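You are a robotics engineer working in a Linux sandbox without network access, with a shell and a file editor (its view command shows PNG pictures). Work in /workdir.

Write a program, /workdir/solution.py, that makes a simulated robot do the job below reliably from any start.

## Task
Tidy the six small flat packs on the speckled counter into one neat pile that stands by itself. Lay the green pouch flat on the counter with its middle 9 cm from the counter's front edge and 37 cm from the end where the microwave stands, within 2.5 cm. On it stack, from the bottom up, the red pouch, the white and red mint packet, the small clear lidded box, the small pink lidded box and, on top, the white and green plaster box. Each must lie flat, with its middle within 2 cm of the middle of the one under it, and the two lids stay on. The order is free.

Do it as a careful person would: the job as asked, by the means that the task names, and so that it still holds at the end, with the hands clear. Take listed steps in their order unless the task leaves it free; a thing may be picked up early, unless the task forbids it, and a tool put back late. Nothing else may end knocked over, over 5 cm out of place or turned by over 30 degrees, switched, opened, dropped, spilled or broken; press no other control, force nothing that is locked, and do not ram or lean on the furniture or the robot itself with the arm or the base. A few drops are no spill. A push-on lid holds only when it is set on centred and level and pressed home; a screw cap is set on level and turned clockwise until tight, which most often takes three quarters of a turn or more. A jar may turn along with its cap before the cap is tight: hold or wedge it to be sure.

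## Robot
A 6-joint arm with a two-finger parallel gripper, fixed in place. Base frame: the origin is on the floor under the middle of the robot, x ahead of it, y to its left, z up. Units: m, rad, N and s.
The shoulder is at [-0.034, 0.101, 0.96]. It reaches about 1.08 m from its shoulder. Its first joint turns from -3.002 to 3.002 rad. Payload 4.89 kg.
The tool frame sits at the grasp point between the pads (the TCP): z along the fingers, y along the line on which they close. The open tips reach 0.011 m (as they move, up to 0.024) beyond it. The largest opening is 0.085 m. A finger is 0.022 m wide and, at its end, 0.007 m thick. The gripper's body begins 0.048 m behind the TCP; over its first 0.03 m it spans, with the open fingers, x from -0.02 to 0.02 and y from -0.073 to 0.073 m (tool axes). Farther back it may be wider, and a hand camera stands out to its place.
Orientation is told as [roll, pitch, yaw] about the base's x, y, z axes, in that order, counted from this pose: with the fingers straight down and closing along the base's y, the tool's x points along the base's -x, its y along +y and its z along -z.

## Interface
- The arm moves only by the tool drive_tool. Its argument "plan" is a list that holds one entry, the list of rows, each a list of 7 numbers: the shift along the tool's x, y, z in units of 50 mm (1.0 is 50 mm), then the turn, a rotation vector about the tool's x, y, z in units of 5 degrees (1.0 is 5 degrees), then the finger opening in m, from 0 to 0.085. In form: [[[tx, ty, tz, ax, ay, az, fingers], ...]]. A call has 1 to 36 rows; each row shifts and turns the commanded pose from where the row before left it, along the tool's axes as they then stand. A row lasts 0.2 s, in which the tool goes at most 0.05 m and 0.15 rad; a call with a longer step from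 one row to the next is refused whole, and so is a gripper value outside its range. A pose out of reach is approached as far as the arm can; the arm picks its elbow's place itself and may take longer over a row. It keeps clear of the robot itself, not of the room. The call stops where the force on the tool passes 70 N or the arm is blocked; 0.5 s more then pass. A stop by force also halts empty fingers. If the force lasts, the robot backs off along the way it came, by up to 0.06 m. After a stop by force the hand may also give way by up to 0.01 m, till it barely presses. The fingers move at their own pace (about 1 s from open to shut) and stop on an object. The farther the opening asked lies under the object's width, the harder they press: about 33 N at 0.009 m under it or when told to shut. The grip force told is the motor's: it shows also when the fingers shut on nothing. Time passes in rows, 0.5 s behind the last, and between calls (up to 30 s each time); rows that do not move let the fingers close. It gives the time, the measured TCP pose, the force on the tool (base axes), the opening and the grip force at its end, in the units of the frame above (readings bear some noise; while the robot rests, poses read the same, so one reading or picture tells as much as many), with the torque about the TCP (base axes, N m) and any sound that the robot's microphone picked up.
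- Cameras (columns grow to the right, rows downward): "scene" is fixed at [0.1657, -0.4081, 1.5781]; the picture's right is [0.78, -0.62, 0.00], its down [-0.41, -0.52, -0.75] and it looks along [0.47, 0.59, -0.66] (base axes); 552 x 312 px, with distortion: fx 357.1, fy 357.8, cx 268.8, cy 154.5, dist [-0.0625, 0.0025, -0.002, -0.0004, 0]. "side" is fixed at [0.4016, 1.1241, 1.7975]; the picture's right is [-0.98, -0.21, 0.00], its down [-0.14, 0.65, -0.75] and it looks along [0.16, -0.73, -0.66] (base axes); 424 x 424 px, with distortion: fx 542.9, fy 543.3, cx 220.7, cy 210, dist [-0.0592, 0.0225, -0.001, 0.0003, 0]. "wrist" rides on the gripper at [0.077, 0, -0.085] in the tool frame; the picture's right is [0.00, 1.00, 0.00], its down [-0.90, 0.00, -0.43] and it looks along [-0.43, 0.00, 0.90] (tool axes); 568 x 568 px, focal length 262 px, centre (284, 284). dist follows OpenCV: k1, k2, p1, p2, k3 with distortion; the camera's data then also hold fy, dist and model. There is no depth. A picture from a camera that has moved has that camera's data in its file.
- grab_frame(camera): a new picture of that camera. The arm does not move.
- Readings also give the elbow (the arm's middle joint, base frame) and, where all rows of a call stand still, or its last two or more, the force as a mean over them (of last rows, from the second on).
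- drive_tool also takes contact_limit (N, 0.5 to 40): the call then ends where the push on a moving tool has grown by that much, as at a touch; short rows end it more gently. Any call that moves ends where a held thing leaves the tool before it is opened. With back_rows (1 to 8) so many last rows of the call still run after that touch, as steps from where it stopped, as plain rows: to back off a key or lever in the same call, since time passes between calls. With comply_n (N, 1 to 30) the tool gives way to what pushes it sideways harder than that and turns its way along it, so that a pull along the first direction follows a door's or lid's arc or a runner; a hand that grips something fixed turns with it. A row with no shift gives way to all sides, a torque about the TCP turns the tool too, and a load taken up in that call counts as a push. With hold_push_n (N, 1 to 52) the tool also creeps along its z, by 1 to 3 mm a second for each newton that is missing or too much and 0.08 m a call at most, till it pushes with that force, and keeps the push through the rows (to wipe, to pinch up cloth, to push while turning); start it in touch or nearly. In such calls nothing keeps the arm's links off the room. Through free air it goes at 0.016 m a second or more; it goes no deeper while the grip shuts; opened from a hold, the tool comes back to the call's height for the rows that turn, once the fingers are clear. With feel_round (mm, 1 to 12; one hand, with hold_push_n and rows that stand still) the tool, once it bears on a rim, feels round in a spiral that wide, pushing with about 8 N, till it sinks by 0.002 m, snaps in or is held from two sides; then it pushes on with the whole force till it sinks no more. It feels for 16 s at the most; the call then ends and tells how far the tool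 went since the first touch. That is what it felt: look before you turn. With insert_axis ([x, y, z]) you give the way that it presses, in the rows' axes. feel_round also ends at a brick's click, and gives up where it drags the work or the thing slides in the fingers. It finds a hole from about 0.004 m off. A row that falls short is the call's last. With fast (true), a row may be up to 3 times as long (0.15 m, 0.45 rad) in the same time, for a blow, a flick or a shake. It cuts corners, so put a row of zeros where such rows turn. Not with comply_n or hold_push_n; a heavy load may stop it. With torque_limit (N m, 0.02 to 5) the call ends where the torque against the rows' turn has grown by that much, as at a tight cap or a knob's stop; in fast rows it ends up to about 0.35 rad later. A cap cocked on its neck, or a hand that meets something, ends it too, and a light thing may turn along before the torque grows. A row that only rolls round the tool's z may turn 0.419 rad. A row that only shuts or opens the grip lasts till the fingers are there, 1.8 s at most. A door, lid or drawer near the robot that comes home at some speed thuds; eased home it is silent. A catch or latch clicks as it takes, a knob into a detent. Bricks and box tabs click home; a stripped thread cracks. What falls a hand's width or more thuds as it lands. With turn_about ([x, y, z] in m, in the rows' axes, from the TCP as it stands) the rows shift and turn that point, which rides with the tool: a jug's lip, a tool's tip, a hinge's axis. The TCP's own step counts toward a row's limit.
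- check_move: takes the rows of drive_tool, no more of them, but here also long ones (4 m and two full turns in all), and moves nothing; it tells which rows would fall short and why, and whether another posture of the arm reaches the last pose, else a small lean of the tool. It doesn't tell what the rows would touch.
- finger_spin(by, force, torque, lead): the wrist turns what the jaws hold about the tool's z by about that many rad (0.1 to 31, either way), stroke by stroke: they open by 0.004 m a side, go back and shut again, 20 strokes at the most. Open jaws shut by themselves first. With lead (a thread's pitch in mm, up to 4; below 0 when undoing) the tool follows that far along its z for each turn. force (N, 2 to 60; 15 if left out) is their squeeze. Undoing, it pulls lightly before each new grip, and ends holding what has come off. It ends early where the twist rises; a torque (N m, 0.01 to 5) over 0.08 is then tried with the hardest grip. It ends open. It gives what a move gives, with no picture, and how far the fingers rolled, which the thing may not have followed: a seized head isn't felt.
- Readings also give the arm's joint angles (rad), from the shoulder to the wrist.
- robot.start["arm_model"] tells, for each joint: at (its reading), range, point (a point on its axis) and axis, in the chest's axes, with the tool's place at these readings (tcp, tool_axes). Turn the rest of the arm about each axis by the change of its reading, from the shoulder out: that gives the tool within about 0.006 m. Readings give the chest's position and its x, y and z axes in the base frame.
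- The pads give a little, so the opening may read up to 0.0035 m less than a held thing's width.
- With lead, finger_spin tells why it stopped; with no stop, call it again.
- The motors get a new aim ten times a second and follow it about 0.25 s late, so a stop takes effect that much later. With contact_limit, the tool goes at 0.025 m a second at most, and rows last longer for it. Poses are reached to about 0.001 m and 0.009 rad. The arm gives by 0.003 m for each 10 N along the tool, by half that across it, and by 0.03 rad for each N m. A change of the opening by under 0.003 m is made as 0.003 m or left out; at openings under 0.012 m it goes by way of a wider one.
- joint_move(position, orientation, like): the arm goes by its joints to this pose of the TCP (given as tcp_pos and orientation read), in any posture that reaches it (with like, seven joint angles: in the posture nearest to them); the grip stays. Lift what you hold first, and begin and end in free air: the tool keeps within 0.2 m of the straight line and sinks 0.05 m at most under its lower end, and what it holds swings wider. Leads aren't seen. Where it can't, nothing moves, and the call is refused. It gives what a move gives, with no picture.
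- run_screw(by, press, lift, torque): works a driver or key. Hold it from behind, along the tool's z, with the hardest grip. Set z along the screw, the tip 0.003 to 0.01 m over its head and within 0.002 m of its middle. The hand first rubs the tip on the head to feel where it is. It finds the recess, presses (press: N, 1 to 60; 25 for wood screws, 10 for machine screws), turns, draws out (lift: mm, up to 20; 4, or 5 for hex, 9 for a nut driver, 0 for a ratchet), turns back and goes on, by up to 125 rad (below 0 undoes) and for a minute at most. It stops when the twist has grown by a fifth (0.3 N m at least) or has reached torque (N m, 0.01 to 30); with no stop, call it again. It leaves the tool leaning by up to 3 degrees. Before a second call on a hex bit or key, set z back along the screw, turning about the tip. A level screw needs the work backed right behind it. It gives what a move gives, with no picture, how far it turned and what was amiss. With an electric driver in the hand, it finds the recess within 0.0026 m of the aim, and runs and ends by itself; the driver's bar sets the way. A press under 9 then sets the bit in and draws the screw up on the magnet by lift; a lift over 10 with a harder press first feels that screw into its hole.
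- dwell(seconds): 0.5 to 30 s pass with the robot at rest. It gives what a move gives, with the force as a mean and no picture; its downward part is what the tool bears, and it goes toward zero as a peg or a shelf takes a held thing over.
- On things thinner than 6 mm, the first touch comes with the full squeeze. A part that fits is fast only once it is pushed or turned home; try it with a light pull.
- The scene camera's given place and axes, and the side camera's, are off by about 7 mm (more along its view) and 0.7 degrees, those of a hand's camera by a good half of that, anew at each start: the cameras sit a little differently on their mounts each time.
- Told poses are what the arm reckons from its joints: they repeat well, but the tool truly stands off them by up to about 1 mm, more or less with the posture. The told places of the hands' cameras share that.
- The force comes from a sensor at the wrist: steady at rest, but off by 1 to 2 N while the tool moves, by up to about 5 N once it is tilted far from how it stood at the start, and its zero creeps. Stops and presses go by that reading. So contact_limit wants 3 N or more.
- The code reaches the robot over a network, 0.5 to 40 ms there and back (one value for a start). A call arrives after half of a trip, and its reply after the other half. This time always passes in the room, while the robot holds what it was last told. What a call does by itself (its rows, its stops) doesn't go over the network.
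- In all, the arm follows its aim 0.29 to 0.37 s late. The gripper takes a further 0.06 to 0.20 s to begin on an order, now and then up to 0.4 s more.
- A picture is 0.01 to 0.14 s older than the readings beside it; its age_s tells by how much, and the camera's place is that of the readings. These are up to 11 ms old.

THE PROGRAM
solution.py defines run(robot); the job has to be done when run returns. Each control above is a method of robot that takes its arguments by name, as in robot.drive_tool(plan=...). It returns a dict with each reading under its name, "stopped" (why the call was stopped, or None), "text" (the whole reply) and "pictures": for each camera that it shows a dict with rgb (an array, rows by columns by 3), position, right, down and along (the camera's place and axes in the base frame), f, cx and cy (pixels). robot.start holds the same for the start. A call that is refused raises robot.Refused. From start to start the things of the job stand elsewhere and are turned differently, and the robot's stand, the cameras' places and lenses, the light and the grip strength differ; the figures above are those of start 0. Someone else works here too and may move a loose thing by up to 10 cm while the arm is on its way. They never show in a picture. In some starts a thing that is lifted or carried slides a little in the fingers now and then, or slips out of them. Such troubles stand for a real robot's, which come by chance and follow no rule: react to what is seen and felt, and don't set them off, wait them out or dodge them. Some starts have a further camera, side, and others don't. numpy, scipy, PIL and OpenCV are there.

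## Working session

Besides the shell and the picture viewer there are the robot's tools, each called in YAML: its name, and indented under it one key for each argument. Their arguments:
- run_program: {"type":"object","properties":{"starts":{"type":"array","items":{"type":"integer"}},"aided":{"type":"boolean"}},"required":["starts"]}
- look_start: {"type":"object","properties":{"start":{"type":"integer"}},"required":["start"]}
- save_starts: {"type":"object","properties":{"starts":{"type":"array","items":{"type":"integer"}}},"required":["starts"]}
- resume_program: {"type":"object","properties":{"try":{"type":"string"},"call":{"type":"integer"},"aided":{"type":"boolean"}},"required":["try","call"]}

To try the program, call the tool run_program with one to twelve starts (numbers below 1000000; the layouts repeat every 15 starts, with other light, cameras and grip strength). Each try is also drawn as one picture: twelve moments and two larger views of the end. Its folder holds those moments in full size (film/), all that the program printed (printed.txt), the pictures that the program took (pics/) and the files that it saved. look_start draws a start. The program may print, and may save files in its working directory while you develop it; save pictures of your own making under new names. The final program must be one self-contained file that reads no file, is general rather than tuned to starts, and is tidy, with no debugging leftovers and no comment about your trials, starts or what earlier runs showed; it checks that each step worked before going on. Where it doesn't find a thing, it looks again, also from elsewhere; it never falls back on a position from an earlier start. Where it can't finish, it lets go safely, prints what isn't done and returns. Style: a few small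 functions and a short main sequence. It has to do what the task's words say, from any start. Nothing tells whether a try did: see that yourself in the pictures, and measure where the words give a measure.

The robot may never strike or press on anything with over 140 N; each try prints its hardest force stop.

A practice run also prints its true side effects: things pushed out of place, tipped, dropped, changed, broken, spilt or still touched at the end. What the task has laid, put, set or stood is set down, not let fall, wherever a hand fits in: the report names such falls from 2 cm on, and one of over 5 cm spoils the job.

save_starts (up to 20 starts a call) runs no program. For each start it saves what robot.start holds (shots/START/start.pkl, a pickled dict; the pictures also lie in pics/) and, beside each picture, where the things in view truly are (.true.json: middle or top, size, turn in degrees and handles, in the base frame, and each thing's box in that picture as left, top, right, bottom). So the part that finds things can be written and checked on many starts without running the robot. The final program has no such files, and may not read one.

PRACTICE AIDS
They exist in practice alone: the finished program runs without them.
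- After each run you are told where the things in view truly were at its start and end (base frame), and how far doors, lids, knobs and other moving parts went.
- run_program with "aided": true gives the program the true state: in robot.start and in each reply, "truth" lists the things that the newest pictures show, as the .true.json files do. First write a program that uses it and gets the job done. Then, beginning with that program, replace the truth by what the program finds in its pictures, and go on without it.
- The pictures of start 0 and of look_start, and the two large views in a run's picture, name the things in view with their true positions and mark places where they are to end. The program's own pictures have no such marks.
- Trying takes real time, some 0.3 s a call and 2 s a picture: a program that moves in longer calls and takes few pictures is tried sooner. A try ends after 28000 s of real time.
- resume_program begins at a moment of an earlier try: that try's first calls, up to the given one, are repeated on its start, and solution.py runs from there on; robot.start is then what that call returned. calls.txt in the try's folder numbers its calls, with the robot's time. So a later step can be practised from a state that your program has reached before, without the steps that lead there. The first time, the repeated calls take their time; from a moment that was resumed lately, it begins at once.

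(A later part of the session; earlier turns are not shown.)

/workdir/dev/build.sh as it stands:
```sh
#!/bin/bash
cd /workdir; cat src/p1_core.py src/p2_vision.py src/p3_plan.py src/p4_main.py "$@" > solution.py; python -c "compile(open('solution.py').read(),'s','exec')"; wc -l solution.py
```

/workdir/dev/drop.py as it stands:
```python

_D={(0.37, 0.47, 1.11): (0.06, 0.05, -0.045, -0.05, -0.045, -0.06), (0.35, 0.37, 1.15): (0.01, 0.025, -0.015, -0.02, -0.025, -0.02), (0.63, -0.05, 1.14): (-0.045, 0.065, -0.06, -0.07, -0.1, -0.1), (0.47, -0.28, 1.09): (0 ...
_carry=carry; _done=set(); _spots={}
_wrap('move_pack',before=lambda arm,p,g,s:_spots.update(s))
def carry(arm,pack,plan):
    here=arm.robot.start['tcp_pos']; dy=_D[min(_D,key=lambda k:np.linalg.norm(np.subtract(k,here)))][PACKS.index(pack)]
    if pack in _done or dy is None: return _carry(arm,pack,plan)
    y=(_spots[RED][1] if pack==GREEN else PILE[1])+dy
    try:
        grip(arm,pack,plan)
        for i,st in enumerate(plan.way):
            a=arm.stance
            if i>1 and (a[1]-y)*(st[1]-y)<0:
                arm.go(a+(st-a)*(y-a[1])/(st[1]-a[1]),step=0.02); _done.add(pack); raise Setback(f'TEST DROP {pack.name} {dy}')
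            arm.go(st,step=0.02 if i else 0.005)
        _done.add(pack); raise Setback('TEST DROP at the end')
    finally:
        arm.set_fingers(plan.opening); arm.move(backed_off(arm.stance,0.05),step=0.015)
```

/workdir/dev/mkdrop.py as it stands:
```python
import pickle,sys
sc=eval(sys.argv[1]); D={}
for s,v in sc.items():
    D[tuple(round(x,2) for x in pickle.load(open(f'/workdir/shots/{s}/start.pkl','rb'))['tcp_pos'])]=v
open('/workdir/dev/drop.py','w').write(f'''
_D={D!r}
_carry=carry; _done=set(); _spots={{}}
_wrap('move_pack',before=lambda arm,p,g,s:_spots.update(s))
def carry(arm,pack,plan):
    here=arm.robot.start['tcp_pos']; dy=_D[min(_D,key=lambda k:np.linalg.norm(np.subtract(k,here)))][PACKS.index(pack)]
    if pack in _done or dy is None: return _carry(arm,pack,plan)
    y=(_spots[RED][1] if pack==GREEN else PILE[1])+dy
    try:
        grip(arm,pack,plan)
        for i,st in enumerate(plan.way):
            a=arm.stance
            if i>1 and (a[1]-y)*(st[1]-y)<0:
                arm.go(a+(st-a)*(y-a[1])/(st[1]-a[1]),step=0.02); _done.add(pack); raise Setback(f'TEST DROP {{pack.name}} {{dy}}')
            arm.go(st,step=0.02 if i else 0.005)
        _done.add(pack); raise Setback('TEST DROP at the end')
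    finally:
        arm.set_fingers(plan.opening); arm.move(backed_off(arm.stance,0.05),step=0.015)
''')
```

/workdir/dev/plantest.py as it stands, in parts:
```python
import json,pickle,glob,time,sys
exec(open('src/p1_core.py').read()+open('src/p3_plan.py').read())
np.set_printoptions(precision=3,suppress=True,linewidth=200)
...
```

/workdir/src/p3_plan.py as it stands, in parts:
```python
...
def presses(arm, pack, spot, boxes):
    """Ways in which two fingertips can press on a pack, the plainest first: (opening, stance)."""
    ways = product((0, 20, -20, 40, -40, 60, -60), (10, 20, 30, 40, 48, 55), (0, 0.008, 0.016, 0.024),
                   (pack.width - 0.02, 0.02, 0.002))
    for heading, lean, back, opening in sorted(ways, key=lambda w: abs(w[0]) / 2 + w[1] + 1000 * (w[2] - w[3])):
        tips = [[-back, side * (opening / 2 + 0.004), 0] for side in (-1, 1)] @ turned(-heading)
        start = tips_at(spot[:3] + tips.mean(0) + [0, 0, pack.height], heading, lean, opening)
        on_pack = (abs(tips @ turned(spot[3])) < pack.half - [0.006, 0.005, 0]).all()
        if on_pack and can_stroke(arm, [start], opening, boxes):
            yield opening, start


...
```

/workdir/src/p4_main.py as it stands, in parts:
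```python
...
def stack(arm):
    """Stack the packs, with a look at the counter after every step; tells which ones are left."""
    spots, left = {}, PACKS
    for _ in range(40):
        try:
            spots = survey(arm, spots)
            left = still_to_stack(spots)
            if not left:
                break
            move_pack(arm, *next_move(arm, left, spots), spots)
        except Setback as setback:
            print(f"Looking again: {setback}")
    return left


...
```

```bash
cd /workdir && python - <<'EOF'
def sub(f,a,b,n=1):
    s=open(f).read(); assert s.count(a)==n,(f,a,s.count(a)); open(f,'w').write(s.replace(a,b))
sub('src/p3_plan.py','(10, 20, 30, 40, 48, 55), (0, 0.008, 0.016, 0.024),','(10, 20, 30, 40, 48, 55), np.arange(0, 0.045, 0.008),')
EOF
(timeout 570 python dev/mc.py move 0 > /tmp/a0 2>&1 & timeout 570 python dev/mc.py move 1 > /tmp/a1 2>&1; wait); cat /tmp/a0 /tmp/a1 | sed 's/there is no way to take the.*\]'"'"'/noway/' | cut -c1-200; python dev/plantest.py | grep -A0 Slide | cut -c1-150 | awk 'NR%1==0' | head -40
```

```text
0 green pouch [  0.201  -0.14    0.    -90.   ] ['FAIL noway] 1
8 plaster box [  0.322  -0.562   0.    -11.   ] ['FAIL noway] 0
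8 plaster box [  0.318  -0.567   0.    -11.   ] ['FAIL noway] 0
12 green pouch [  0.252  -0.083   0.    -90.   ] ['FAIL noway] 0
12 red pouch [  0.214  -0.231   0.    -90.   ] ['FAIL noway] 0
14 red pouch [  0.222  -0.192   0.    -90.   ] ['FAIL noway] 0
Counter({'Carry': 253, 'Slide Carry': 125, 'FAIL ': 6})
3 green pouch [  0.18   -0.135   0.    -90.   ] ['FAIL noway] 0
5 mint packet [ 0.269 -0.719  0.     0.   ] ['FAIL noway] 1
5 mint packet [ 0.272 -0.687  0.     0.   ] ['FAIL noway] 1
5 mint packet [ 0.278 -0.689  0.     0.   ] ['FAIL noway] 1
7 green pouch [  0.226  -0.095   0.    -90.   ] ['FAIL noway] 0
7 red pouch [  0.215  -0.266   0.    -90.   ] ['FAIL noway] 0
13 plaster box [  0.34   -0.566   0.    -90.   ] ['FAIL noway] 0
Counter({'Carry': 223, 'Slide Carry': 106, 'FAIL ': 7})
   green pouch [  0.123  -0.088   0.    -90.   ] Slide (array([ 0.12 , -0.088,  0.028,  0.   , 10.   ]), array([-0.03,  0.  ,  0.  ,  0.  ,  0.  ])) 0
   red pouch [  0.115  -0.243   0.    -90.   ] Slide (array([ 0.112, -0.243,  0.028,  0.   , 10.   ]), array([-0.03,  0.  ,  0.  ,  0.  ,  0.  ])) 0.0
--
   red pouch [  0.12   -0.248   0.    -90.   ] Slide (array([ 0.117, -0.248,  0.028,  0.   , 10.   ]), array([-0.03,  0.  ,  0.  ,  0.  ,  0.  ])) 0.0
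   mint packet [ 0.153 -0.486  0.     0.   ] Slide (array([ 0.144, -0.486,  0.033,  0.   , 30.   ]), array([-0.03,  0.  ,  0.  ,  0.  ,  0.  ])) 0.16
   plaster box [  0.243  -0.721   0.    -25.   ] Slide (array([ 0.204, -0.721,  0.04 ,  0.   , 55.   ]), array([-0.03,  0.03,  0.  ,  0.  ,  0.  ])) 0
--
   mint packet [ 0.104 -0.586  0.     0.   ] Slide (array([ 0.101, -0.586,  0.032,  0.   , 10.   ]), array([0.  , 0.03, 0.  , 0.  , 0.  ])) 0.06
--
   plaster box [ 0.133 -0.469  0.     3.   ] Slide (array([ 0.127, -0.471,  0.043, 20.   , 20.   ]), array([ 0.  , -0.03,  0.  ,  0.  ,  0.  ])) 0.14
--
   green pouch [  0.121  -0.091   0.    -90.   ] Slide (array([ 0.118, -0.091,  0.028,  0.   , 10.   ]), array([-0.03,  0.  ,  0.  ,  0.  ,  0.  ])) 0
   mint packet [ 0.059 -0.575  0.     0.   ] Slide (array([ 0.056, -0.575,  0.032,  0.   , 10.   ]), array([0.  , 0.03, 0.  , 0.  , 0.  ])) 0.06
--
   plaster box [ 0.239 -0.603  0.    63.   ] Slide (array([ 0.236, -0.603,  0.042,  0.   , 10.   ]), array([-0.03,  0.  ,  0.  ,  0.  ,  0.  ])) 0.1
--
   plaster box [  0.241  -0.716   0.    -28.   ] Slide (array([  0.216,  -0.695,   0.044, -40.   ,  30.   ]), array([-0.03,  0.03,  0.  ,  0.  ,  0.  
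--
   green pouch [  0.139  -0.055   0.    -90.   ] Slide (array([ 0.136, -0.055,  0.028,  0.   , 10.   ]), array([-0.06,  0.  ,  0.  ,  0.  ,  0.  ])) 0
   red pouch [  0.126  -0.249   0.    -90.   ] Slide (array([ 0.123, -0.249,  0.028,  0.   , 10.   ]), array([-0.03,  0.  ,  0.  ,  0.  ,  0.  ])) 0.0
   plaster box [  0.22   -0.722   0.    -17.   ] Slide (array([  0.209,  -0.718,   0.042, -20.   ,  40.   ]), array([-0.03,  0.  ,  0.  ,  0.  ,  0.  
--
   green pouch [  0.119  -0.053   0.    -90.   ] Slide (array([ 0.116, -0.053,  0.028,  0.   , 10.   ]), array([-0.03,  0.  ,  0.  ,  0.  ,  0.  ])) 0
   plaster box [  0.24   -0.609   0.    -11.   ] Slide (array([ 0.234, -0.609,  0.043,  0.   , 20.   ]), array([-0.03,  0.  ,  0.  ,  0.  ,  0.  ])) 0
--
   red pouch [  0.128  -0.207   0.    -90.   ] Slide (array([ 0.125, -0.207,  0.028,  0.   , 10.   ]), array([-0.03,  0.  ,  0.  ,  0.  ,  0.  ])) 0.0
--
   green pouch [  0.092  -0.08    0.    -90.   ] Slide (array([ 0.089, -0.08 ,  0.028,  0.   , 10.   ]), array([-0.03,  0.  ,  0.  ,  0.  ,  0.  ])) 0
   red pouch [  0.127  -0.21    0.    -90.   ] Slide (array([ 0.122, -0.21 ,  0.029,  0.   , 20.   ]), array([-0.03,  0.  ,  0.  ,  0.  ,  0.  ])) 0.0
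   plaster box [ 0.262 -0.563  0.    62.   ] Slide (array([ 0.244, -0.57 ,  0.042, 20.   , 40.   ]), array([-0.06, -0.03,  0.  ,  0.  ,  0.  ])) 0.71
--
   green pouch [  0.162  -0.047   0.    -90.   ] Slide (array([ 0.157, -0.047,  0.029,  0.   , 20.   ]), array([-0.09,  0.  ,  0.  ,  0.  ,  0.  ])) 0
   red pouch [  0.128  -0.203   0.    -90.   ] Slide (array([ 0.125, -0.203,  0.028,  0.   , 10.   ]), array([-0.03,  0.  ,  0.  ,  0.  ,  0.  ])) 0.0
--
   plaster box [  0.241  -0.571   0.    -90.   ] Slide (array([ 0.233, -0.578,  0.042, 40.   , 10.   ]), array([-0.03,  0.  ,  0.  ,  0.  ,  0.  ])) 0
--
   red pouch [  0.142  -0.247   0.    -90.   ] Slide (array([ 0.139, -0.247,  0.028,  0.   , 10.   ]), array([-0.06,  0.  ,  0.  ,  0.  ,  0.  ])) 0.1
   plaster box [  0.207  -0.793   0.    -33.   ] Slide (array([ 0.193, -0.793,  0.043,  0.   , 20.   ]), array([-0.03,  0.  ,  0.  ,  0.  ,  0.  ])) 0
```

```bash
cd /workdir && python dev/mkdrop.py "{0:(0.06,0.05,-0.045,-0.05,-0.045,-0.06),8:(0.07,0.042,-0.05,-0.035,-0.06,-0.04),5:(-0.07,0.07,-0.29,-0.06,-0.05,-0.05),11:(None,0.055,-0.04,-0.043,-0.07,-0.07)}" && sed -i 's/for _ in range(40):/for _ in range(30):/' src/p4_main.py && dev/build.sh dev/trace.py dev/drop.py
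```

```text
968 solution.py
```

run_program:
  starts: [0,8,5,11]
  aided: true

```text
start 0: the program ran to its end; ended at 1456 s after 881 calls; force stops 0; side effects: box pink tipped; picture: runs/018_start0/film.png
truly, at the start (base frame, m): kelp pouch middle [0.661, 0.512, 0.853], turned 180.0 degrees; chilli pouch middle [0.653, 0.357, 0.853], turned 180.0 degrees; mint packet middle [0.596, 0.11, 0.854], turned 90.0 degrees; food box middle [0.62, -0.07, 0.864], turned 180.0 degrees; food box middle [0.62, -0.2, 0.861], turned 180.0 degrees; food box lid middle [0.62, -0.07, 0.882], turned 180.0 degrees; plaster box middle [0.741, 0.013, 0.859], turned 45.0 degrees; food box lid middle [0.62, -0.2, 0.876], turned 180.0 degrees; microwave door middle [0.746, 0.386, 1.001], turned to 0.0 degrees (shut 0.0, open 100.0)
truly, at the end (base frame, m): kelp pouch middle [0.629, 0.232, 0.853], turned -90.0 degrees; chilli pouch middle [0.629, 0.229, 0.86], turned -90.0 degrees; mint packet middle [0.63, 0.234, 0.868], turned 90.0 degrees; food box middle [0.627, 0.23, 0.886], turned -180.0 degrees; food box middle [0.606, 0.086, 0.869], turned 164.0 degrees; food box lid middle [0.627, 0.23, 0.904], turned -180.0 degrees; plaster box middle [0.741, 0.013, 0.859], turned 45.0 degrees; food box lid middle [0.606, 0.086, 0.854], turned 164.0 degrees; microwave start button middle [0.73, 0.119, 0.899], slid to -0.0 (shut 0.0, open 0.002); microwave time dial middle [0.721, 0.141, 1.007], turned to -0.0 degrees (shut 0.0, open 330.0); microwave stop button middle [0.73, 0.163, 0.899], slid to -0.0 (shut 0.0, open 0.002); counter second drawer middle [0.745, 0.15, 0.724], slid to 0.0 (shut 0.0, open 0.37); air fryer temperature dial middle [0.816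, -0.095, 1.08], turned to 0.0 degrees (shut 0.0, open 270.0); microwave door middle [0.746, 0.386, 1.001], turned to 0.0 degrees (shut 0.0, open 100.0); counter third drawer middle [0.745, -0.15, 0.724], slid to 0.0 (shut 0.0, open 0.37); air fryer basket middle [0.885, -0.14, 0.938], slid to 0.0 (shut 0.0, open 0.195)
truly, parts that move: microwave door turns from 0 (shut) to 100 (open) degrees: 0 at the start, 0 to 0 on the way, 0 at the end; microwave time dial turns from 0 (shut) to 330 (open) degrees: -0 at the start, -0 to -0 on the way, -0 at the end; microwave stop button slides from 0 (shut) to 2 (open) mm: -0 at the start, -0 to -0 on the way, -0 at the end; microwave turntable turns from 0 (shut) to 90 (open) degrees: 0 at the start, 0 to 0 on the way, 0 at the end; counter first drawer slides from 0 (shut) to 370 (open) mm: 0 at the start, 0 to 0 on the way, 0 at the end; microwave start button slides from 0 (shut) to 2 (open) mm: -0 at the start, -0 to -0 on the way, -0 at the end; kimchi fridge dial turns from 0 (shut) to 90 (open) degrees: 0 at the start, 0 to 0 on the way, 0 at the end; counter second drawer slides from 0 (shut) to 370 (open) mm: 0 at the start, 0 to 0 on the way, 0 at the end
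Looking again: TEST DROP green pouch 0.06
Looking again: TEST DROP red pouch 0.05
Looking again: TEST DROP mint packet -0.045
Looking again: TEST DROP clear box -0.05
Looking again: the fingers did not get hold of the clear box
Looking again: the fingers did not get hold of the clear box
Looking again: the fingers did not get hold of the clear box
Looking again: the clear box is no longer where it was
Looking again: TEST DROP pink box -0.045
Looking again: the fingers did not get hold of the pink box
Looking again: the fingers did not get hold of the pink box
Looking again: the fingers did not get hold of the pink box
Looking again: the fingers did not get hold of the pink box
Looking again: the fingers did not get hold of the pink box
Looking again: the fingers did not get hold of the pink box
Looking again: the fingers did not get hold of the pink box
Looking again: the fingers did not get hold of the pink box
Looking again: the fingers did not get hold of the pink box
Looking again: the fingers did not get hold of the pink box
Not done. Still to be stacked: pink box, plaster box

start 8: the program ran to its end; ended at 1226 s after 735 calls; force stops 0; side effects: none; picture: runs/018_start8/film.png
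truly, at the start (base frame, m): kelp pouch middle [0.707, 0.547, 0.853], turned -180.0 degrees; kitchen counter top [0.688, -0.6, 0.85], turned -90.0 degrees; chilli pouch middle [0.675, 0.395, 0.853], turned -180.0 degrees; mint packet middle [0.649, 0.061, 0.854], turned 90.0 degrees; food box middle [0.67, -0.07, 0.864], turned -180.0 degrees; food box middle [0.67, -0.2, 0.861], turned -180.0 degrees; food box lid middle [0.67, -0.07, 0.882], turned -180.0 degrees; plaster box middle [0.828, -0.009, 0.859], turned 79.0 degrees; food box lid middle [0.67, -0.2, 0.876], turned -180.0 degrees; toaster cancel button middle [0.653, -0.355, 0.888], slid to -0.0 (shut 0.0, open 0.002); toaster lever middle [0.759, -0.385, 0.976], slid to -0.0 (shut 0.0, open 0.076); toaster middle [0.79, -0.385, 0.945], turned -90.0 degrees; air fryer timer dial middle [0.866, -0.185, 1.08], turned to 0.0 degrees (shut 0.0, open 270.0); plate middle [0.698, -0.56, 0.861], turned 90.0 degrees; air fryer temperature dial middle [0.866, -0.095, 1.08], turned to 0.0 degrees (shut 0.0, open 270.0)
truly, at the end (base frame, m): kelp pouch middle [0.678, 0.229, 0.853], turned -90.0 degrees; kitchen counter top [0.688, -0.6, 0.85], turned -90.0 degrees; chilli pouch middle [0.679, 0.23, 0.86], turned -90.0 degrees; mint packet middle [0.681, 0.241, 0.868], turned 93.0 degrees; food box middle [0.715, 0.182, 0.876], turned -179.0 degrees; food box lid middle [0.715, 0.175, 0.893], turned -179.0 degrees; plaster box middle [0.828, -0.009, 0.859], turned 79.0 degrees; food box lid middle [0.67, -0.2, 0.876], turned -180.0 degrees; microwave time dial middle [0.771, 0.142, 1.007], turned to -0.0 degrees (shut 0.0, open 330.0); microwave stop button middle [0.78, 0.164, 0.899], slid to -0.0 (shut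 0.0, open 0.002); microwave start button middle [0.78, 0.12, 0.899], slid to -0.0 (shut 0.0, open 0.002); counter second drawer middle [0.795, 0.15, 0.724], slid to 0.0 (shut 0.0, open 0.37); microwave door middle [0.796, 0.386, 1.001], turned to 0.0 degrees (shut 0.0, open 100.0); air fryer temperature dial middle [0.866, -0.095, 1.08], turned to 0.0 degrees (shut 0.0, open 270.0); microwave turntable middle [0.976, 0.378, 0.898], turned to 0.0 degrees (shut 0.0, open 90.0); counter first drawer middle [0.795, 0.45, 0.724], slid to 0.0 (shut 0.0, open 0.37)
truly, parts that move: toaster cancel button slides from 0 (shut) to 2 (open) mm: -0 at the start, -0 to -0 on the way, -0 at the end; toaster lever slides from 0 (shut) to 76 (open) mm: -0 at the start, -0 to -0 on the way, -0 at the end; air fryer timer dial turns from 0 (shut) to 270 (open) degrees: 0 at the start, 0 to 0 on the way, 0 at the end; air fryer temperature dial turns from 0 (shut) to 270 (open) degrees: 0 at the start, 0 to 0 on the way, 0 at the end; toaster browning dial turns from 0 (shut) to 250 (open) degrees: 100 at the start, 100 to 100 on the way, 100 at the end; air fryer basket slides from 0 (shut) to 195 (open) mm: 0 at the start, 0 to 0 on the way, 0 at the end; microwave time dial turns from 0 (shut) to 330 (open) degrees: -0 at the start, -0 to -0 on the way, -0 at the end; microwave start button slides from 0 (shut) to 2 (open) mm: -0 at the start, -0 to -0 on the way, -0 at the end
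Looking again: TEST DROP green pouch 0.07
Looking again: TEST DROP red pouch 0.042
Looking again: TEST DROP mint packet -0.05
Looking again: TEST DROP clear box -0.035
Looking again: the fingers did not get hold of the clear box
Looking again: the fingers did not get hold of the clear box
Looking again: the fingers did not get hold of the clear box
Looking again: the fingers did not get hold of the clear box
Looking again: the clear box is no longer where it was
Looking again: the clear box is no longer where it was
Looking again: the clear box is no longer where it was
Looking again: the fingers did not get hold of the clear box
Looking again: the clear box is no longer where it was
Looking again: the clear box is no longer where it was
Looking again: the clear box is no longer where it was
Looking again: the clear box is no longer where it was
Looking again: the clear box is no longer where it was
Looking again: the clear box is no longer where it was
Looking again: the clear box is no longer where it was
Looking again: the clear box is no longer where it was
Not done. Still to be stacked: mint packet, clear box, pink box, plaster box

start 5: the program ran to its end; ended at 1158 s after 653 calls; force stops 0; side effects: none; picture: runs/018_start5/film.png
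truly, at the start (base frame, m): kelp pouch middle [0.72, 0.495, 0.853], turned -180.0 degrees; chilli pouch middle [0.747, 0.356, 0.853], turned -180.0 degrees; mint packet middle [0.826, -0.163, 0.854], turned 90.0 degrees; food box middle [0.72, -0.12, 0.864], turned -180.0 degrees; food box middle [0.72, -0.25, 0.861], turned -180.0 degrees; food box lid middle [0.72, -0.12, 0.882], turned -180.0 degrees; plaster box middle [0.877, -0.053, 0.859], turned -27.0 degrees; food box lid middle [0.72, -0.25, 0.876], turned -180.0 degrees; microwave time dial middle [0.821, 0.092, 1.007], turned to -0.0 degrees (shut 0.0, open 330.0); microwave start button middle [0.83, 0.07, 0.899], slid to -0.0 (shut 0.0, open 0.002); air fryer temperature dial middle [0.916, -0.145, 1.08], turned to 0.0 degrees (shut 0.0, open 270.0); microwave stop button middle [0.83, 0.114, 0.899], slid to -0.0 (shut 0.0, open 0.002); air fryer timer dial middle [0.916, -0.235, 1.08], turned to 0.0 degrees (shut 0.0, open 270.0); toaster cancel button middle [0.703, -0.405, 0.888], slid to -0.0 (shut 0.0, open 0.002); toaster lever middle [0.809, -0.435, 0.976], slid to -0.0 (shut 0.0, open 0.076)
truly, at the end (base frame, m): kelp pouch middle [0.73, 0.179, 0.853], turned -90.0 degrees; kitchen counter top [0.738, -0.65, 0.85], turned -90.0 degrees; chilli pouch middle [0.729, 0.179, 0.86], turned -90.0 degrees; mint packet middle [0.73, 0.179, 0.868], turned 90.0 degrees; food box middle [0.744, 0.117, 0.875], turned -179.0 degrees; food box middle [0.72, -0.25, 0.861], turned -180.0 degrees; food box lid middle [0.744, 0.111, 0.892], turned -179.0 degrees; plaster box middle [0.877, -0.053, 0.859], turned -27.0 degrees; food box lid middle [0.72, -0.25, 0.876], turned -180.0 degrees; microwave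 time dial middle [0.821, 0.092, 1.007], turned to -0.0 degrees (shut 0.0, open 330.0); microwave stop button middle [0.83, 0.114, 0.899], slid to -0.0 (shut 0.0, open 0.002); microwave start button middle [0.83, 0.07, 0.899], slid to -0.0 (shut 0.0, open 0.002); counter second drawer middle [0.845, 0.1, 0.724], slid to 0.0 (shut 0.0, open 0.37); microwave door middle [0.846, 0.336, 1.001], turned to 0.0 degrees (shut 0.0, open 100.0); air fryer temperature dial middle [0.916, -0.145, 1.08], turned to 0.0 degrees (shut 0.0, open 270.0); microwave turntable middle [1.026, 0.328, 0.898], turned to 0.0 degrees (shut 0.0, open 90.0)
truly, parts that move: microwave time dial turns from 0 (shut) to 330 (open) degrees: -0 at the start, -0 to -0 on the way, -0 at the end; microwave start button slides from 0 (shut) to 2 (open) mm: -0 at the start, -0 to -0 on the way, -0 at the end; air fryer temperature dial turns from 0 (shut) to 270 (open) degrees: 0 at the start, 0 to 0 on the way, 0 at the end; microwave stop button slides from 0 (shut) to 2 (open) mm: -0 at the start, -0 to -0 on the way, -0 at the end; air fryer timer dial turns from 0 (shut) to 270 (open) degrees: 0 at the start, 0 to 0 on the way, 0 at the end; toaster cancel button slides from 0 (shut) to 2 (open) mm: -0 at the start, -0 to -0 on the way, -0 at the end; toaster lever slides from 0 (shut) to 76 (open) mm: -0 at the start, -0 to -0 on the way, -0 at the end; air fryer basket slides from 0 (shut) to 195 (open) mm: 0 at the start, 0 to 0 on the way, 0 at the end
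Looking again: TEST DROP green pouch -0.07
Looking again: TEST DROP red pouch 0.07
Looking again: TEST DROP mint packet -0.29
Looking again: TEST DROP clear box -0.06
Looking again: a move ended early (stopped in row 9: the force on the tool changed by as much as was asked; the commanded pose now lies on the row's line, as far along as the tool got)
Looking again: the clear box is no longer where it was
Looking again: the clear box is no longer where it was
Looking again: the clear box is no longer where it was
Looking again: the clear box is no longer where it was
Looking again: the clear box is no longer where it was
Looking again: the clear box is no longer where it was
Looking again: the clear box is no longer where it was
Looking again: the clear box is no longer where it was
Looking again: the clear box is no longer where it was
Looking again: the clear box is no longer where it was
Looking again: the clear box is no longer where it was
Looking again: the clear box is no longer where it was
Looking again: the clear box is no longer where it was
Looking again: the clear box is no longer where it was
Looking again: the clear box is no longer where it was
Looking again: the clear box is no longer where it was
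Looking again: the clear box is no longer where it was
Looking again: the clear box is no longer where it was
Not done. Still to be stacked: clear box, pink box, plaster box

start 11: the program ran to its end; ended at 1451 s after 829 calls; force stops 0; side effects: none; picture: runs/018_start11/film.png
truly, at the start (base frame, m): kelp pouch middle [0.662, 0.553, 0.853], turned 180.0 degrees; chilli pouch middle [0.646, 0.417, 0.853], turned 180.0 degrees; mint packet middle [0.645, 0.099, 0.854], turned 90.0 degrees; food box middle [0.67, -0.07, 0.864], turned 180.0 degrees; food box middle [0.67, -0.2, 0.861], turned 180.0 degrees; food box lid middle [0.67, -0.07, 0.882], turned 180.0 degrees; plaster box middle [0.805, 0.024, 0.859], turned -74.0 degrees; food box lid middle [0.67, -0.2, 0.876], turned 180.0 degrees; microwave time dial middle [0.771, 0.141, 1.007], turned to -0.0 degrees (shut 0.0, open 330.0)
truly, at the end (base frame, m): kelp pouch middle [0.678, 0.234, 0.853], turned -90.0 degrees; chilli pouch middle [0.685, 0.24, 0.86], turned -91.0 degrees; mint packet middle [0.679, 0.246, 0.868], turned 89.0 degrees; food box middle [0.687, 0.239, 0.886], turned 175.0 degrees; food box middle [0.679, 0.231, 0.919], turned 180.0 degrees; food box lid middle [0.687, 0.239, 0.904], turned 175.0 degrees; plaster box middle [0.681, 0.231, 0.947], turned 179.0 degrees; food box lid middle [0.679, 0.231, 0.934], turned 180.0 degrees; microwave time dial middle [0.771, 0.141, 1.007], turned to -0.0 degrees (shut 0.0, open 330.0); microwave stop button middle [0.78, 0.163, 0.899], slid to -0.0 (shut 0.0, open 0.002); microwave door middle [0.796, 0.386, 1.001], turned to -0.0 degrees (shut 0.0, open 100.0); microwave start button middle [0.78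, 0.119, 0.899], slid to -0.0 (shut 0.0, open 0.002); counter second drawer middle [0.795, 0.15, 0.724], slid to 0.0 (shut 0.0, open 0.37); microwave turntable middle [0.977, 0.377, 0.898], turned to 0.0 degrees (shut 0.0, open 90.0); air fryer temperature dial middle [0.866, -0.095, 1.08], turned to 0.0 degrees (shut 0.0, open 270.0); counter first drawer middle [0.795, 0.45, 0.724], slid to 0.0 (shut 0.0, open 0.37)
truly, parts that move: microwave time dial turns from 0 (shut) to 330 (open) degrees: -0 at the start, -0 to -0 on the way, -0 at the end; microwave door turns from 0 (shut) to 100 (open) degrees: 0 at the start, 0 to 0 on the way, -0 at the end; microwave stop button slides from 0 (shut) to 2 (open) mm: -0 at the start, -0 to -0 on the way, -0 at the end; microwave turntable turns from 0 (shut) to 90 (open) degrees: 0 at the start, 0 to 0 on the way, 0 at the end; counter first drawer slides from 0 (shut) to 370 (open) mm: 0 at the start, 0 to 0 on the way, 0 at the end; microwave start button slides from 0 (shut) to 2 (open) mm: -0 at the start, -0 to -0 on the way, -0 at the end; kimchi fridge dial turns from 0 (shut) to 90 (open) degrees: 0 at the start, 0 to 0 on the way, 0 at the end; counter second drawer slides from 0 (shut) to 370 (open) mm: 0 at the start, 0 to 0 on the way, 0 at the end
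 the force on the tool changed by as much as was asked; the commanded pose now lies on the row's line, as far along as the tool got)
Looking again: a move ended early (stopped in row 1: the force on the tool changed by as much as was asked; the commanded pose now lies on the row's line, as far along as the tool got)
Looking again: a move ended early (stopped in row 1: the force on the tool changed by as much as was asked; the commanded pose now lies on the row's line, as far along as the tool got)
Looking again: a move ended early (stopped in row 1: the force on the tool changed by as much as was asked; the commanded pose now lies on the row's line, as far along as the tool got)
Looking again: a move ended early (stopped in row 1: the force on the tool changed by as much as was asked; the commanded pose now lies on the row's line, as far along as the tool got)
Looking again: a move ended early (stopped in row 1: the force on the tool changed by as much as was asked; the commanded pose now lies on the row's line, as far along as the tool got)
Looking again: TEST DROP clear box -0.043
Looking again: a move ended early (stopped in row 3: the force on the tool changed by as much as was asked; the commanded pose now lies on the row's line, as far along as the tool got)
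Looking again: a move ended early (stopped in row 4: the force on the tool changed by as much as was asked; the commanded pose now lies on the row's line, as far along as the tool got)
Looking again: a move ended early (stopped in row 3: the force on the tool changed by as much as was asked; the commanded pose now lies on the row's line, as far along as the tool got)
Looking again: a move ended early (stopped in row 4: the force on the tool changed by as much as was asked; the commanded pose now lies on the row's line, as far along as the tool got)
Looking again: a move ended early (stopped in row 4: the force on the tool changed by as much as was asked; the commanded pose now lies on the row's line, as far along as the tool got)
Looking again: a move ended early (stopped in row 4: the force on the tool changed by as much as was asked; the commanded pose now lies on the row's line, as far along as the tool got)
Looking again: a move ended early (stopped in row 4: the force on the tool changed by as much as was asked; the commanded pose now lies on the row's line, as far along as the tool got)
Looking again: TEST DROP pink box -0.07
Looking again: TEST DROP plaster box -0.07
The pile is complete.
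```

```bash
cd /workdir; f(){ awk "/TEST DROP $2/{p=1} p{print; n++} n>$3{exit}" runs/018_start$1/log.txt | cut -c1-150; echo; }; f 0 clear 44; f 8 clear 40; f 5 clear 22
```

```text
 676.1 !! Looking again: TEST DROP clear box -0.05
 690.6 stock 4 
          mint packet  [ 0.091 -0.369  0.014 -1.   ] [0.01, 0.0, 0.97] err -0 -0 0 -1 
          clear box    [ 0.091 -0.441  0.014 -1.   ] [0.51, 0.22, 0.11, 0.52, 0.61, 0.58] err -6 -6 3 -1 TILT 21.0 BAD
 690.6 plan clear box Carry [ 0.0595 -0.4404  0.0978 -1.     25.    ] 0.085 0.078
 705.4 closer [ 0.082 -0.427  0.014 -1.   ] [0.5, 0.5]  err -15 8 3 -1 TILT 21.0 BAD
 705.4 plan clear box Carry [ 0.0505 -0.4264  0.0978 -1.     25.    ] 0.085 0.078
 723.7 !! Looking again: the fingers did not get hold of the clear box
 738.3 stock 4 
          mint packet  [ 0.091 -0.369  0.014 -1.   ] [0.01, 0.0, 0.98] err -0 -1 0 -1 
          clear box    [ 0.094 -0.438  0.014  2.   ] [0.48, 0.22, 0.12, 0.48, 0.57, 0.59, 0.57] err -9 -7 3 2 TILT 23.0 BAD
 738.3 plan clear box Carry [ 0.0625 -0.4391  0.0978  2.     25.    ] 0.085 0.078
 754.1 closer [ 0.084 -0.428  0.014 -6.   ] [0.49, 0.5]  err -19 3 3 -6 TILT 23.0 BAD
 754.1 plan clear box Carry [ 0.0527 -0.4247  0.0978 -6.     25.    ] 0.085 0.078
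 777.1 !! Looking again: the fingers did not get hold of the clear box
 791.6 stock 4 
          mint packet  [ 0.091 -0.369  0.014 -1.   ] [0.01, 0.0, 0.97] err -0 -1 0 -1 
          clear box    [ 0.093 -0.438  0.014  1.   ] [0.48, 0.22, 0.12, 0.49, 0.58, 0.59, 0.58] err -9 -6 3 1 TILT 22.0 BAD
 791.6 plan clear box Carry [ 0.0615 -0.4386  0.0978  1.     25.    ] 0.085 0.078
 807.1 closer [ 0.083 -0.424  0.014  1.   ] [0.5, 0.5]  err -19 8 3 1 TILT 22.0 BAD
 807.1 plan clear box Carry [ 0.0515 -0.4246  0.0978  1.     25.    ] 0.085 0.078
 825.6 !! Looking again: the fingers did not get hold of the clear box
 840.4 stock 4 
          clear box    [  0.098  -0.422   0.022 -20.   ] [0.46, 0.22, 0.1, 0.46, 0.56, 0.57] err -6 7 11 -20 TILT 23.0 BAD
 840.4 plan clear box Carry [  0.0684  -0.4112   0.0978 -20.      25.    ] 0.085 0.078
 851.4 !! Looking again: the clear box is no longer where it was
 867.0 stock 4 
          clear box    [ 0.093 -0.424  0.022 72.   ] [0.46, 0.22, 0.11, 0.46, 0.55, 0.56] err -11 5 11 72 TILT 23.0 BAD
 867.0 plan clear box Carry [ 0.0874 -0.4414  0.0968 72.     15.    ] 0.085 0.078
 882.2 closer [  0.097  -0.431   0.022 -89.   ] [0.75, 0.75]  err -7 -2 11 -89 TILT 23.0 BAD
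 882.2 plan clear box Shove [ 0.0895 -0.3445  0.0987  0.      5.    ] 0 [ 0.0013 -0.073   0.      0.      0.    ]
 896.7 shoved
 911.3 stock 4 
          mint packet  [ 0.091 -0.365  0.014  1.   ] [0.01, 0.01, 1.01] err -0 1 0 1 
          clear box    [ 0.107 -0.469  0.     2.   ] [0.67, 0.35, 0.11, 0.52, 0.56, 0.56] err 1 1 -0 0
 911.3 plan clear box Carry [ 0.101  -0.4692  0.0953  2.      5.    ] 0.085 0.078
 928.1 closer [ 0.107 -0.47   0.     2.   ] [0.66, 0.65]  err 1 -0 -0 0
 928.1 plan clear box Carry [ 0.101  -0.4702  0.0953  2.      5.    ] 0.085 0.078
 938.3 gripped 0.078 17.4 [0.0, 1.6, -0.9]
 953.2 set down True [ 0.2  0.4 -1.5] [0.1, 1.5, 3.6] 0.078
 974.1 stock 4 
          clear box    [ 0.087 -0.371  0.022  0.   ] [0.26, 0.22, 0.1, 0.21, 0.23, 0.62] err -1 -1 -0 0
 974.1 plan pink box Carry [ 0.0759 -0.8     0.0909  0.      5.    ] 0.085 0.073
 986.3 closer [ 0.082 -0.8    0.     0.   ] [0.99, 0.99]  err 1 -0 -0 0
 986.3 plan pink box Carry [ 0.0759 -0.8     0.0909  0.      5.    ] 0.085 0.073

 703.8 !! Looking again: TEST DROP clear box -0.035
 717.8 stock 4 
          mint packet  [ 0.092 -0.37   0.014  1.   ] [0.02, 0.0, 1.07] err 0 -0 0 0 
          clear box    [ 0.096 -0.443  0.007  1.   ] [0.56, 0.25, 0.15, 0.58, 0.63, 0.61, 0.58] err -3 -2 -3 0 TILT 19.0
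 717.8 plan clear box Carry [ 0.0645 -0.4436  0.0978  1.     25.    ] 0.085 0.078
 733.5 closer [ 0.09  -0.435  0.007  3.   ] [0.47, 0.47]  err -9 6 -3 2 TILT 19.0 BAD
 733.5 plan clear box Carry [ 0.0585 -0.4366  0.0978  3.     25.    ] 0.085 0.078
 749.8 !! Looking again: the fingers did not get hold of the clear box
 763.8 stock 4 
          mint packet  [ 0.093 -0.366  0.014  1.   ] [0.0, 0.01, 1.08] err 1 -0 0 0 
          clear box    [ 0.095 -0.442  0.014  1.   ] [0.53, 0.25, 0.14, 0.55, 0.63, 0.61] err -5 -4 4 0 TILT 19.0 BAD
 763.8 plan clear box Carry [ 0.0635 -0.4426  0.0978  1.     25.    ] 0.085 0.078
 778.3 closer [ 0.084 -0.432  0.014 -1.   ] [0.55, 0.56]  err -16 6 4 -2 TILT 19.0 BAD
 778.3 plan clear box Carry [ 0.0525 -0.4314  0.0978 -1.     25.    ] 0.085 0.078
 794.8 !! Looking again: the fingers did not get hold of the clear box
 808.6 stock 4 
          mint packet  [ 0.094 -0.363  0.014  1.   ] [0.0, 0.01, 1.08] err 1 1 0 1 
          clear box    [ 0.102 -0.44   0.014 -2.   ] [0.51, 0.25, 0.14, 0.53, 0.61, 0.59] err -6 -4 4 -1 TILT 19.0 BAD
 808.6 plan clear box Carry [ 0.0838 -0.4394  0.0968 -2.     15.    ] 0.085 0.078
 823.3 closer [ 0.099 -0.43   0.014 -2.   ] [0.58, 0.58]  err -9 6 4 -1 TILT 19.0 BAD
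 823.3 plan clear box Carry [ 0.0675 -0.4289  0.0978 -2.     25.    ] 0.085 0.078
 839.8 !! Looking again: the fingers did not get hold of the clear box
 853.6 stock 4 
          mint packet  [ 0.095 -0.362  0.014 -1.   ] [0.02, 0.05, 1.08] err 1 -0 0 0 
          clear box    [ 0.103 -0.437  0.014 -2.   ] [0.48, 0.26, 0.14, 0.5, 0.59, 0.58] err -5 -4 4 -1 TILT 19.0 BAD
 853.6 plan clear box Carry [ 0.0715 -0.4359  0.0978 -2.     25.    ] 0.085 0.078
 867.6 closer [ 0.089 -0.425  0.014  1.   ] [0.53, 0.54]  err -19 8 4 2 TILT 19.0 BAD
 867.6 plan clear box Carry [ 0.0575 -0.4256  0.0978  1.     25.    ] 0.085 0.078
 888.1 !! Looking again: the fingers did not get hold of the clear box
 901.9 stock 4 
          clear box    [  0.107  -0.418   0.022 -15.   ] [0.44, 0.25, 0.14, 0.45, 0.55, 0.56] err -9 10 11 -16 TILT 21.0 BAD
 901.9 plan clear box Carry [  0.0766  -0.4098   0.0978 -15.      25.    ] 0.085 0.078
 912.2 !! Looking again: the clear box is no longer where it was
 926.8 stock 4 
          clear box    [  0.107  -0.418   0.022 -15.   ] [0.44, 0.25, 0.14, 0.45, 0.55, 0.55] err -9 10 11 -16 TILT 21.0 BAD
 926.8 plan clear box Carry [  0.0766  -0.4098   0.0978 -15.      25.    ] 0.085 0.078
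 936.7 !! Looking again: the clear box is no longer where it was
 951.1 stock 4 
          clear box    [  0.107  -0.418   0.022 -15.   ] [0.44, 0.25, 0.13, 0.45, 0.56, 0.56] err -9 10 11 -16 TILT 21.0 BAD
 951.1 plan clear box Carry [  0.0766  -0.4098   0.0978 -15.      25.    ] 0.085 0.078
 961.0 !! Looking again: the clear box is no longer where it was

 596.9 !! Looking again: TEST DROP clear box -0.06
 611.2 stock 4 
          mint packet  [ 0.091 -0.371  0.014 -1.   ] [0.01, 0.0, 0.9] err 0 -1 -0 -1 
          clear box    [ 0.096 -0.445  0.014 -7.   ] [0.59, 0.16, 0.07, 0.61, 0.6, 0.61, 0.6] err -5 -2 6 -5 TILT 13.0 BAD
 611.2 plan clear box Carry [ 0.0647 -0.4412  0.0978 -7.     25.    ] 0.085 0.078
 625.8 closer [ 0.083 -0.435  0.014  1.   ] [0.5, 0.51]  err -18 8 6 3 TILT 13.0 BAD
 625.8 plan clear box Carry [ 0.0515 -0.4356  0.0978  1.     25.    ] 0.085 0.078
 631.9    stopped stopped in row 9: the force on the tool changed by as much as was aske [ 0.0754 -0.4353  0.0471  1.     25.    ] [1.1, 0.6, -0.4]
 634.2 !! Looking again: a move ended early (stopped in row 9: the force on the tool changed by as much as was asked; the commanded pose now lies on t
 648.4 stock 4 
          mint packet  [ 0.091 -0.371  0.014 -1.   ] [0.01, 0.0, 0.91] err 0 -1 -0 -1 
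          clear box    [ 0.104 -0.441  0.007 -2.   ] [0.51, 0.16, 0.06, 0.53, 0.58, 0.57, 0.53] err -1 -3 -4 -3 TILT 20.0
 648.4 plan clear box Carry [ 0.0725 -0.4399  0.0978 -2.     25.    ] 0.085 0.078
 663.6 !! Looking again: the clear box is no longer where it was
 678.4 stock 4 
          mint packet  [ 0.091 -0.371  0.014 -1.   ] [0.02, 0.0, 0.89] err 0 -1 -0 -1 
          clear box    [ 0.104 -0.441  0.007 -2.   ] [0.52, 0.16, 0.08, 0.53, 0.58, 0.57, 0.53] err -1 -3 -4 -3 TILT 20.0
 678.4 plan clear box Carry [ 0.0725 -0.4399  0.0978 -2.     25.    ] 0.085 0.078
 693.6 !! Looking again: the clear box is no longer where it was
 708.3 stock 4 
          mint packet  [ 0.091 -0.371  0.014 -1.   ] [0.02, 0.0, 0.91] err 0 -1 -0 -1 
          clear box    [ 0.104 -0.441  0.007 -1.   ] [0.51, 0.16, 0.07, 0.53, 0.58, 0.57, 0.53] err -1 -3 -4 -2 TILT 20.0
 708.3 plan clear box Carry [ 0.0725 -0.4404  0.0978 -1.     25.    ] 0.085 0.078
```

```bash
cd /workdir && f(){ awk "/TEST DROP $2/{p=1} p{print; n++} n>$3{exit}" runs/018_start$1/log.txt | cut -c1-140; echo; }; f 11 mint 16;  f 11 clear 24; f 0 pink 12
```

```text
 360.0 !! Looking again: TEST DROP mint packet -0.04
 375.4 stock 4 
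          red pouch    [ 0.089 -0.368  0.007  0.   ] [0.06, 0.94] err -3 3 1 0 
          mint packet  [ 0.081 -0.435  0.    -2.   ] [0.81, 0.0, -0.11, -0.07, 0.79, 0.79] err 1 -0 -7 -2 TILT 14.0 BAD
 375.4 plan mint packet Slide [ 0.069  -0.435   0.0827  0.     10.    ] 0.02 [ 0.   -0.06  0.    0.    0.  ]
 391.8 closer [ 0.083 -0.436  0.    -5.   ] [0.88, 0.88]  err 3 -1 -7 -5 TILT 14.0 BAD
 391.8 plan mint packet Slide [ 0.071  -0.436   0.0827  0.     10.    ] 0.02 [ 0.   -0.06  0.    0.    0.  ]
 397.0    stopped stopped in row 1: the force on the tool changed by as much as was aske [ 0.0792 -0.4368  0.0428 -0.     10.    ] [1.7, -0.
 399.1 !! Looking again: a move ended early (stopped in row 1: the force on the tool changed by as much as was asked; the commanded pose now
 414.0 stock 4 
          red pouch    [ 0.09  -0.367  0.007 -1.   ] [0.07, 0.95] err -2 4 1 -1 
          mint packet  [ 0.082 -0.435  0.    -2.   ] [0.81, 0.0, -0.09, -0.07, 0.81, 0.8, 0.81] err 2 -0 -7 -2 TILT 14.0 BAD
 414.0 plan mint packet Slide [ 0.07   -0.435   0.0827  0.     10.    ] 0.02 [ 0.   -0.03  0.    0.    0.  ]
 430.9 closer [ 0.083 -0.437  0.    -5.   ] [0.89, 0.89]  err 3 -2 -7 -5 TILT 14.0 BAD
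 430.9 plan mint packet Slide [ 0.071  -0.437   0.0827  0.     10.    ] 0.02 [ 0.   -0.03  0.    0.    0.  ]
 436.2    stopped stopped in row 1: the force on the tool changed by as much as was aske [ 0.0797 -0.4369  0.0427 -0.     10.    ] [0.8, -0.
 438.2 !! Looking again: a move ended early (stopped in row 1: the force on the tool changed by as much as was asked; the commanded pose now

 791.3 !! Looking again: TEST DROP clear box -0.043
 806.2 stock 4 
          clear box    [ 0.072 -0.43   0.022 86.   ] [0.47, 0.18, 0.08, 0.48, 0.53, 0.57] err -11 -0 10 85 TILT 25.0 BAD
 806.2 plan clear box Carry [ 0.0716 -0.436   0.0953 86.      5.    ] 0.085 0.078
 822.4 closer [ 0.085 -0.427  0.022 82.   ] [0.63, 0.63]  err 2 3 10 81 TILT 25.0 BAD
 822.4 plan clear box Carry [ 0.0842 -0.4329  0.0953 82.      5.    ] 0.085 0.078
 827.2    stopped stopped in row 3: the force on the tool changed by as much as was aske [ 0.0845 -0.4299  0.0624 82.      5.    ] [-0.3, -0
 829.7 !! Looking again: a move ended early (stopped in row 3: the force on the tool changed by as much as was asked; the commanded pose now
 847.7 stock 4 
          mint packet  [ 0.09  -0.371  0.014  1.   ] None err -2 -5 0 3 BAD 
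          clear box    [ 0.07  -0.434  0.022 83.   ] [0.48, 0.19, 0.07, 0.5, 0.55, 0.57] err -12 -4 11 85 TILT 22.0 BAD
 847.7 plan clear box Carry [ 0.0693 -0.4399  0.0953 83.      5.    ] 0.085 0.078
 860.8 closer [  0.077  -0.428   0.022 -89.   ] [0.64, 0.64]  err -5 2 11 -87 TILT 22.0 BAD
 860.8 plan clear box Carry [  0.0769  -0.422    0.0953 -89.       5.    ] 0.085 0.078
 871.2    stopped stopped in row 4: the force on the tool changed by as much as was aske [  0.078   -0.4253   0.063  -89.       5.    ] [-0.
 873.7 !! Looking again: a move ended early (stopped in row 4: the force on the tool changed by as much as was asked; the commanded pose now
 891.9 stock 4 
          mint packet  [ 0.09  -0.371  0.014  1.   ] None err -2 -7 0 3 BAD 
          clear box    [ 0.07  -0.435  0.022 83.   ] [0.49, 0.19, 0.08, 0.51, 0.56, 0.58] err -12 -4 11 84 TILT 21.0 BAD
 891.9 plan clear box Carry [ 0.0693 -0.4409  0.0953 83.      5.    ] 0.085 0.078
 904.8 closer [  0.078  -0.428   0.022 -88.   ] [0.63, 0.63]  err -4 3 11 -87 TILT 21.0 BAD
 904.8 plan clear box Carry [  0.0778  -0.422    0.0953 -88.       5.    ] 0.085 0.078
 915.1    stopped stopped in row 3: the force on the tool changed by as much as was aske [  0.0789  -0.425    0.0633 -88.       5.    ] [-0.
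 917.5 !! Looking again: a move ended early (stopped in row 3: the force on the tool changed by as much as was asked; the commanded pose now
 935.7 stock 4 

1008.9 !! Looking again: TEST DROP pink box -0.045
1023.5 stock 4 
          clear box    [ 0.087 -0.371  0.022  1.   ] [0.26, 0.22, 0.23, 0.62] err -1 -1 -0 1 
          pink box     [  0.062  -0.51    0.    -17.   ] [0.94, 0.0, 0.0, 0.0, 0.0, -0.03] err -6 -4 22 0 TILT 180.0 BAD
1023.5 plan pink box Carry [  0.0561  -0.5082   0.0909 -17.       5.    ] 0.085 0.073
1035.5 closer [  0.061  -0.506   0.    -17.   ] [0.85, 0.85]  err -7 -0 22 0 TILT 180.0 BAD
1035.5 plan pink box Carry [  0.0551  -0.5042   0.0909 -17.       5.    ] 0.085 0.073
1053.0 !! Looking again: the fingers did not get hold of the pink box
1067.2 stock 4 
          clear box    [ 0.087 -0.371  0.022  1.   ] [0.26, 0.22, 0.22, 0.62] err -1 -1 -0 1 
          pink box     [  0.062  -0.511   0.    -16.   ] [0.94, 0.0, 0.0, 0.0, 0.0, -0.04] err -6 -5 22 1 TILT 180.0 BAD
1067.2 plan pink box Carry [  0.0561  -0.5093   0.0909 -16.       5.    ] 0.085 0.073
1079.4 closer [  0.061  -0.507   0.    -17.   ] [0.85, 0.85]  err -7 -1 22 0 TILT 180.0 BAD
```

```bash
cd /workdir && awk '/TEST DROP mint/{p=1} p{print; n++} n>64{exit}' runs/018_start11/log.txt | grep -v -E "plan|closer|Looking|stock" | cut -c1-175; echo; for s in 0 8 5 11; do grep -E "TILT|shoved|slid|TEST|Carry|stopped" runs/018_start$s/log.txt | awk '/TEST DROP clear/{exit} {print}' | awk '/TEST/{print $0; next} /shoved|slid/{printf "%s ", $2} /stopped/{printf "STOP "} /plan/{printf "c "} /TILT/&&!/closer/{printf "[%s] ", $(NF-1) $NF}'; echo; done
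```

```text
          red pouch    [ 0.089 -0.368  0.007  0.   ] [0.06, 0.94] err -3 3 1 0 
          mint packet  [ 0.081 -0.435  0.    -2.   ] [0.81, 0.0, -0.11, -0.07, 0.79, 0.79] err 1 -0 -7 -2 TILT 14.0 BAD
 397.0    stopped stopped in row 1: the force on the tool changed by as much as was aske [ 0.0792 -0.4368  0.0428 -0.     10.    ] [1.7, -0.2, 2.9]
          red pouch    [ 0.09  -0.367  0.007 -1.   ] [0.07, 0.95] err -2 4 1 -1 
          mint packet  [ 0.082 -0.435  0.    -2.   ] [0.81, 0.0, -0.09, -0.07, 0.81, 0.8, 0.81] err 2 -0 -7 -2 TILT 14.0 BAD
 436.2    stopped stopped in row 1: the force on the tool changed by as much as was aske [ 0.0797 -0.4369  0.0427 -0.     10.    ] [0.8, -0.6, 2.6]
          red pouch    [ 0.091 -0.367  0.007 -1.   ] [0.08, 0.96] err -2 3 1 -1 
          mint packet  [ 0.082 -0.436  0.    -2.   ] [0.81, 0.0, -0.09, -0.08, 0.83, 0.79, 0.81] err 1 -0 -7 -2 TILT 14.0 BAD
 475.5    stopped stopped in row 1: the force on the tool changed by as much as was aske [ 0.0802 -0.4372  0.0425 -0.     10.    ] [0.5, -1.2, 2.7]
          red pouch    [ 0.092 -0.367  0.007 -1.   ] [0.09, 0.96] err -2 3 1 -1 
          mint packet  [ 0.083 -0.437  0.    -3.   ] [0.81, 0.0, -0.08, -0.07, 0.83, 0.79, 0.81] err 1 -1 -7 -3 TILT 14.0 BAD
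 514.2    stopped stopped in row 1: the force on the tool changed by as much as was aske [ 0.0814 -0.4369  0.0425 -0.     10.    ] [0.3, -0.4, 2.5]
          red pouch    [ 0.092 -0.367  0.007 -1.   ] [0.1, 0.96] err -2 2 1 -1 
          mint packet  [ 0.084 -0.436  0.    -3.   ] [0.82, 0.0, -0.09, -0.08, 0.83, 0.8, 0.82] err 1 -1 -7 -3 TILT 14.0 BAD
 552.3    stopped stopped in row 1: the force on the tool changed by as much as was aske [ 0.0818 -0.4373  0.0421 -0.     10.    ] [0.6, -0.9, 3.0]
          red pouch    [ 0.093 -0.367  0.007 -1.   ] [0.11, 0.96] err -2 2 1 -1 
          mint packet  [ 0.085 -0.436  0.    -3.   ] [0.81, 0.0, -0.11, -0.07, 0.84, 0.8, 0.81] err 2 -1 -7 -3 TILT 14.0 BAD
 591.0    stopped stopped in row 1: the force on the tool changed by as much as was aske [ 0.0825 -0.4368  0.0423 -0.     10.    ] [0.8, -0.1, 3.0]
          red pouch    [ 0.094 -0.367  0.007 -1.   ] [0.12, 0.97] err -2 2 1 -1 
          mint packet  [ 0.085 -0.437  0.    -3.   ] [0.81, 0.0, -0.09, -0.07, 0.84, 0.79, 0.81] err 1 -1 -7 -3 TILT 14.0 BAD
 628.9    stopped stopped in row 1: the force on the tool changed by as much as was aske [ 0.0834 -0.437   0.0423 -0.     10.    ] [0.6, -0.8, 3.0]
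          red pouch    [ 0.095 -0.367  0.007 -1.   ] [0.13, 0.98] err -2 1 1 -1
 678.1 slid
          red pouch    [ 0.095 -0.367  0.007  0.   ] [0.13, 0.97] err -2 1 1 0 

slid c c  128.8 !! Looking again: TEST DROP green pouch 0.06
[TILT9.0] shoved c c c c  290.6 !! Looking again: TEST DROP red pouch 0.05
[TILT7.0] shoved slid c c c c  488.2 !! Looking again: TEST DROP mint packet -0.045
[17.0BAD] shoved slid c c c c 
slid c c  135.4 !! Looking again: TEST DROP green pouch 0.07
[TILT8.0] shoved [TILT7.0] shoved slid c c c c  378.0 !! Looking again: TEST DROP red pouch 0.042
[TILT8.0] shoved c c c c  523.6 !! Looking again: TEST DROP mint packet -0.05
[15.0BAD] shoved slid c c c c 
c c   90.4 !! Looking again: TEST DROP green pouch -0.07
[TILT8.0] shoved slid c c c c  291.0 !! Looking again: TEST DROP red pouch 0.07
[TILT6.0] shoved slid c c c c  485.7 !! Looking again: TEST DROP mint packet -0.29
c c c c 
c c c c  159.6 !! Looking again: TEST DROP red pouch 0.055
[TILT7.0] shoved slid c c c c  360.0 !! Looking again: TEST DROP mint packet -0.04
[14.0BAD] STOP STOP [14.0BAD] STOP STOP [14.0BAD] STOP STOP [14.0BAD] STOP STOP [14.0BAD] STOP STOP [14.0BAD] STOP STOP [14.0BAD] STOP STOP slid c c c c 
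```

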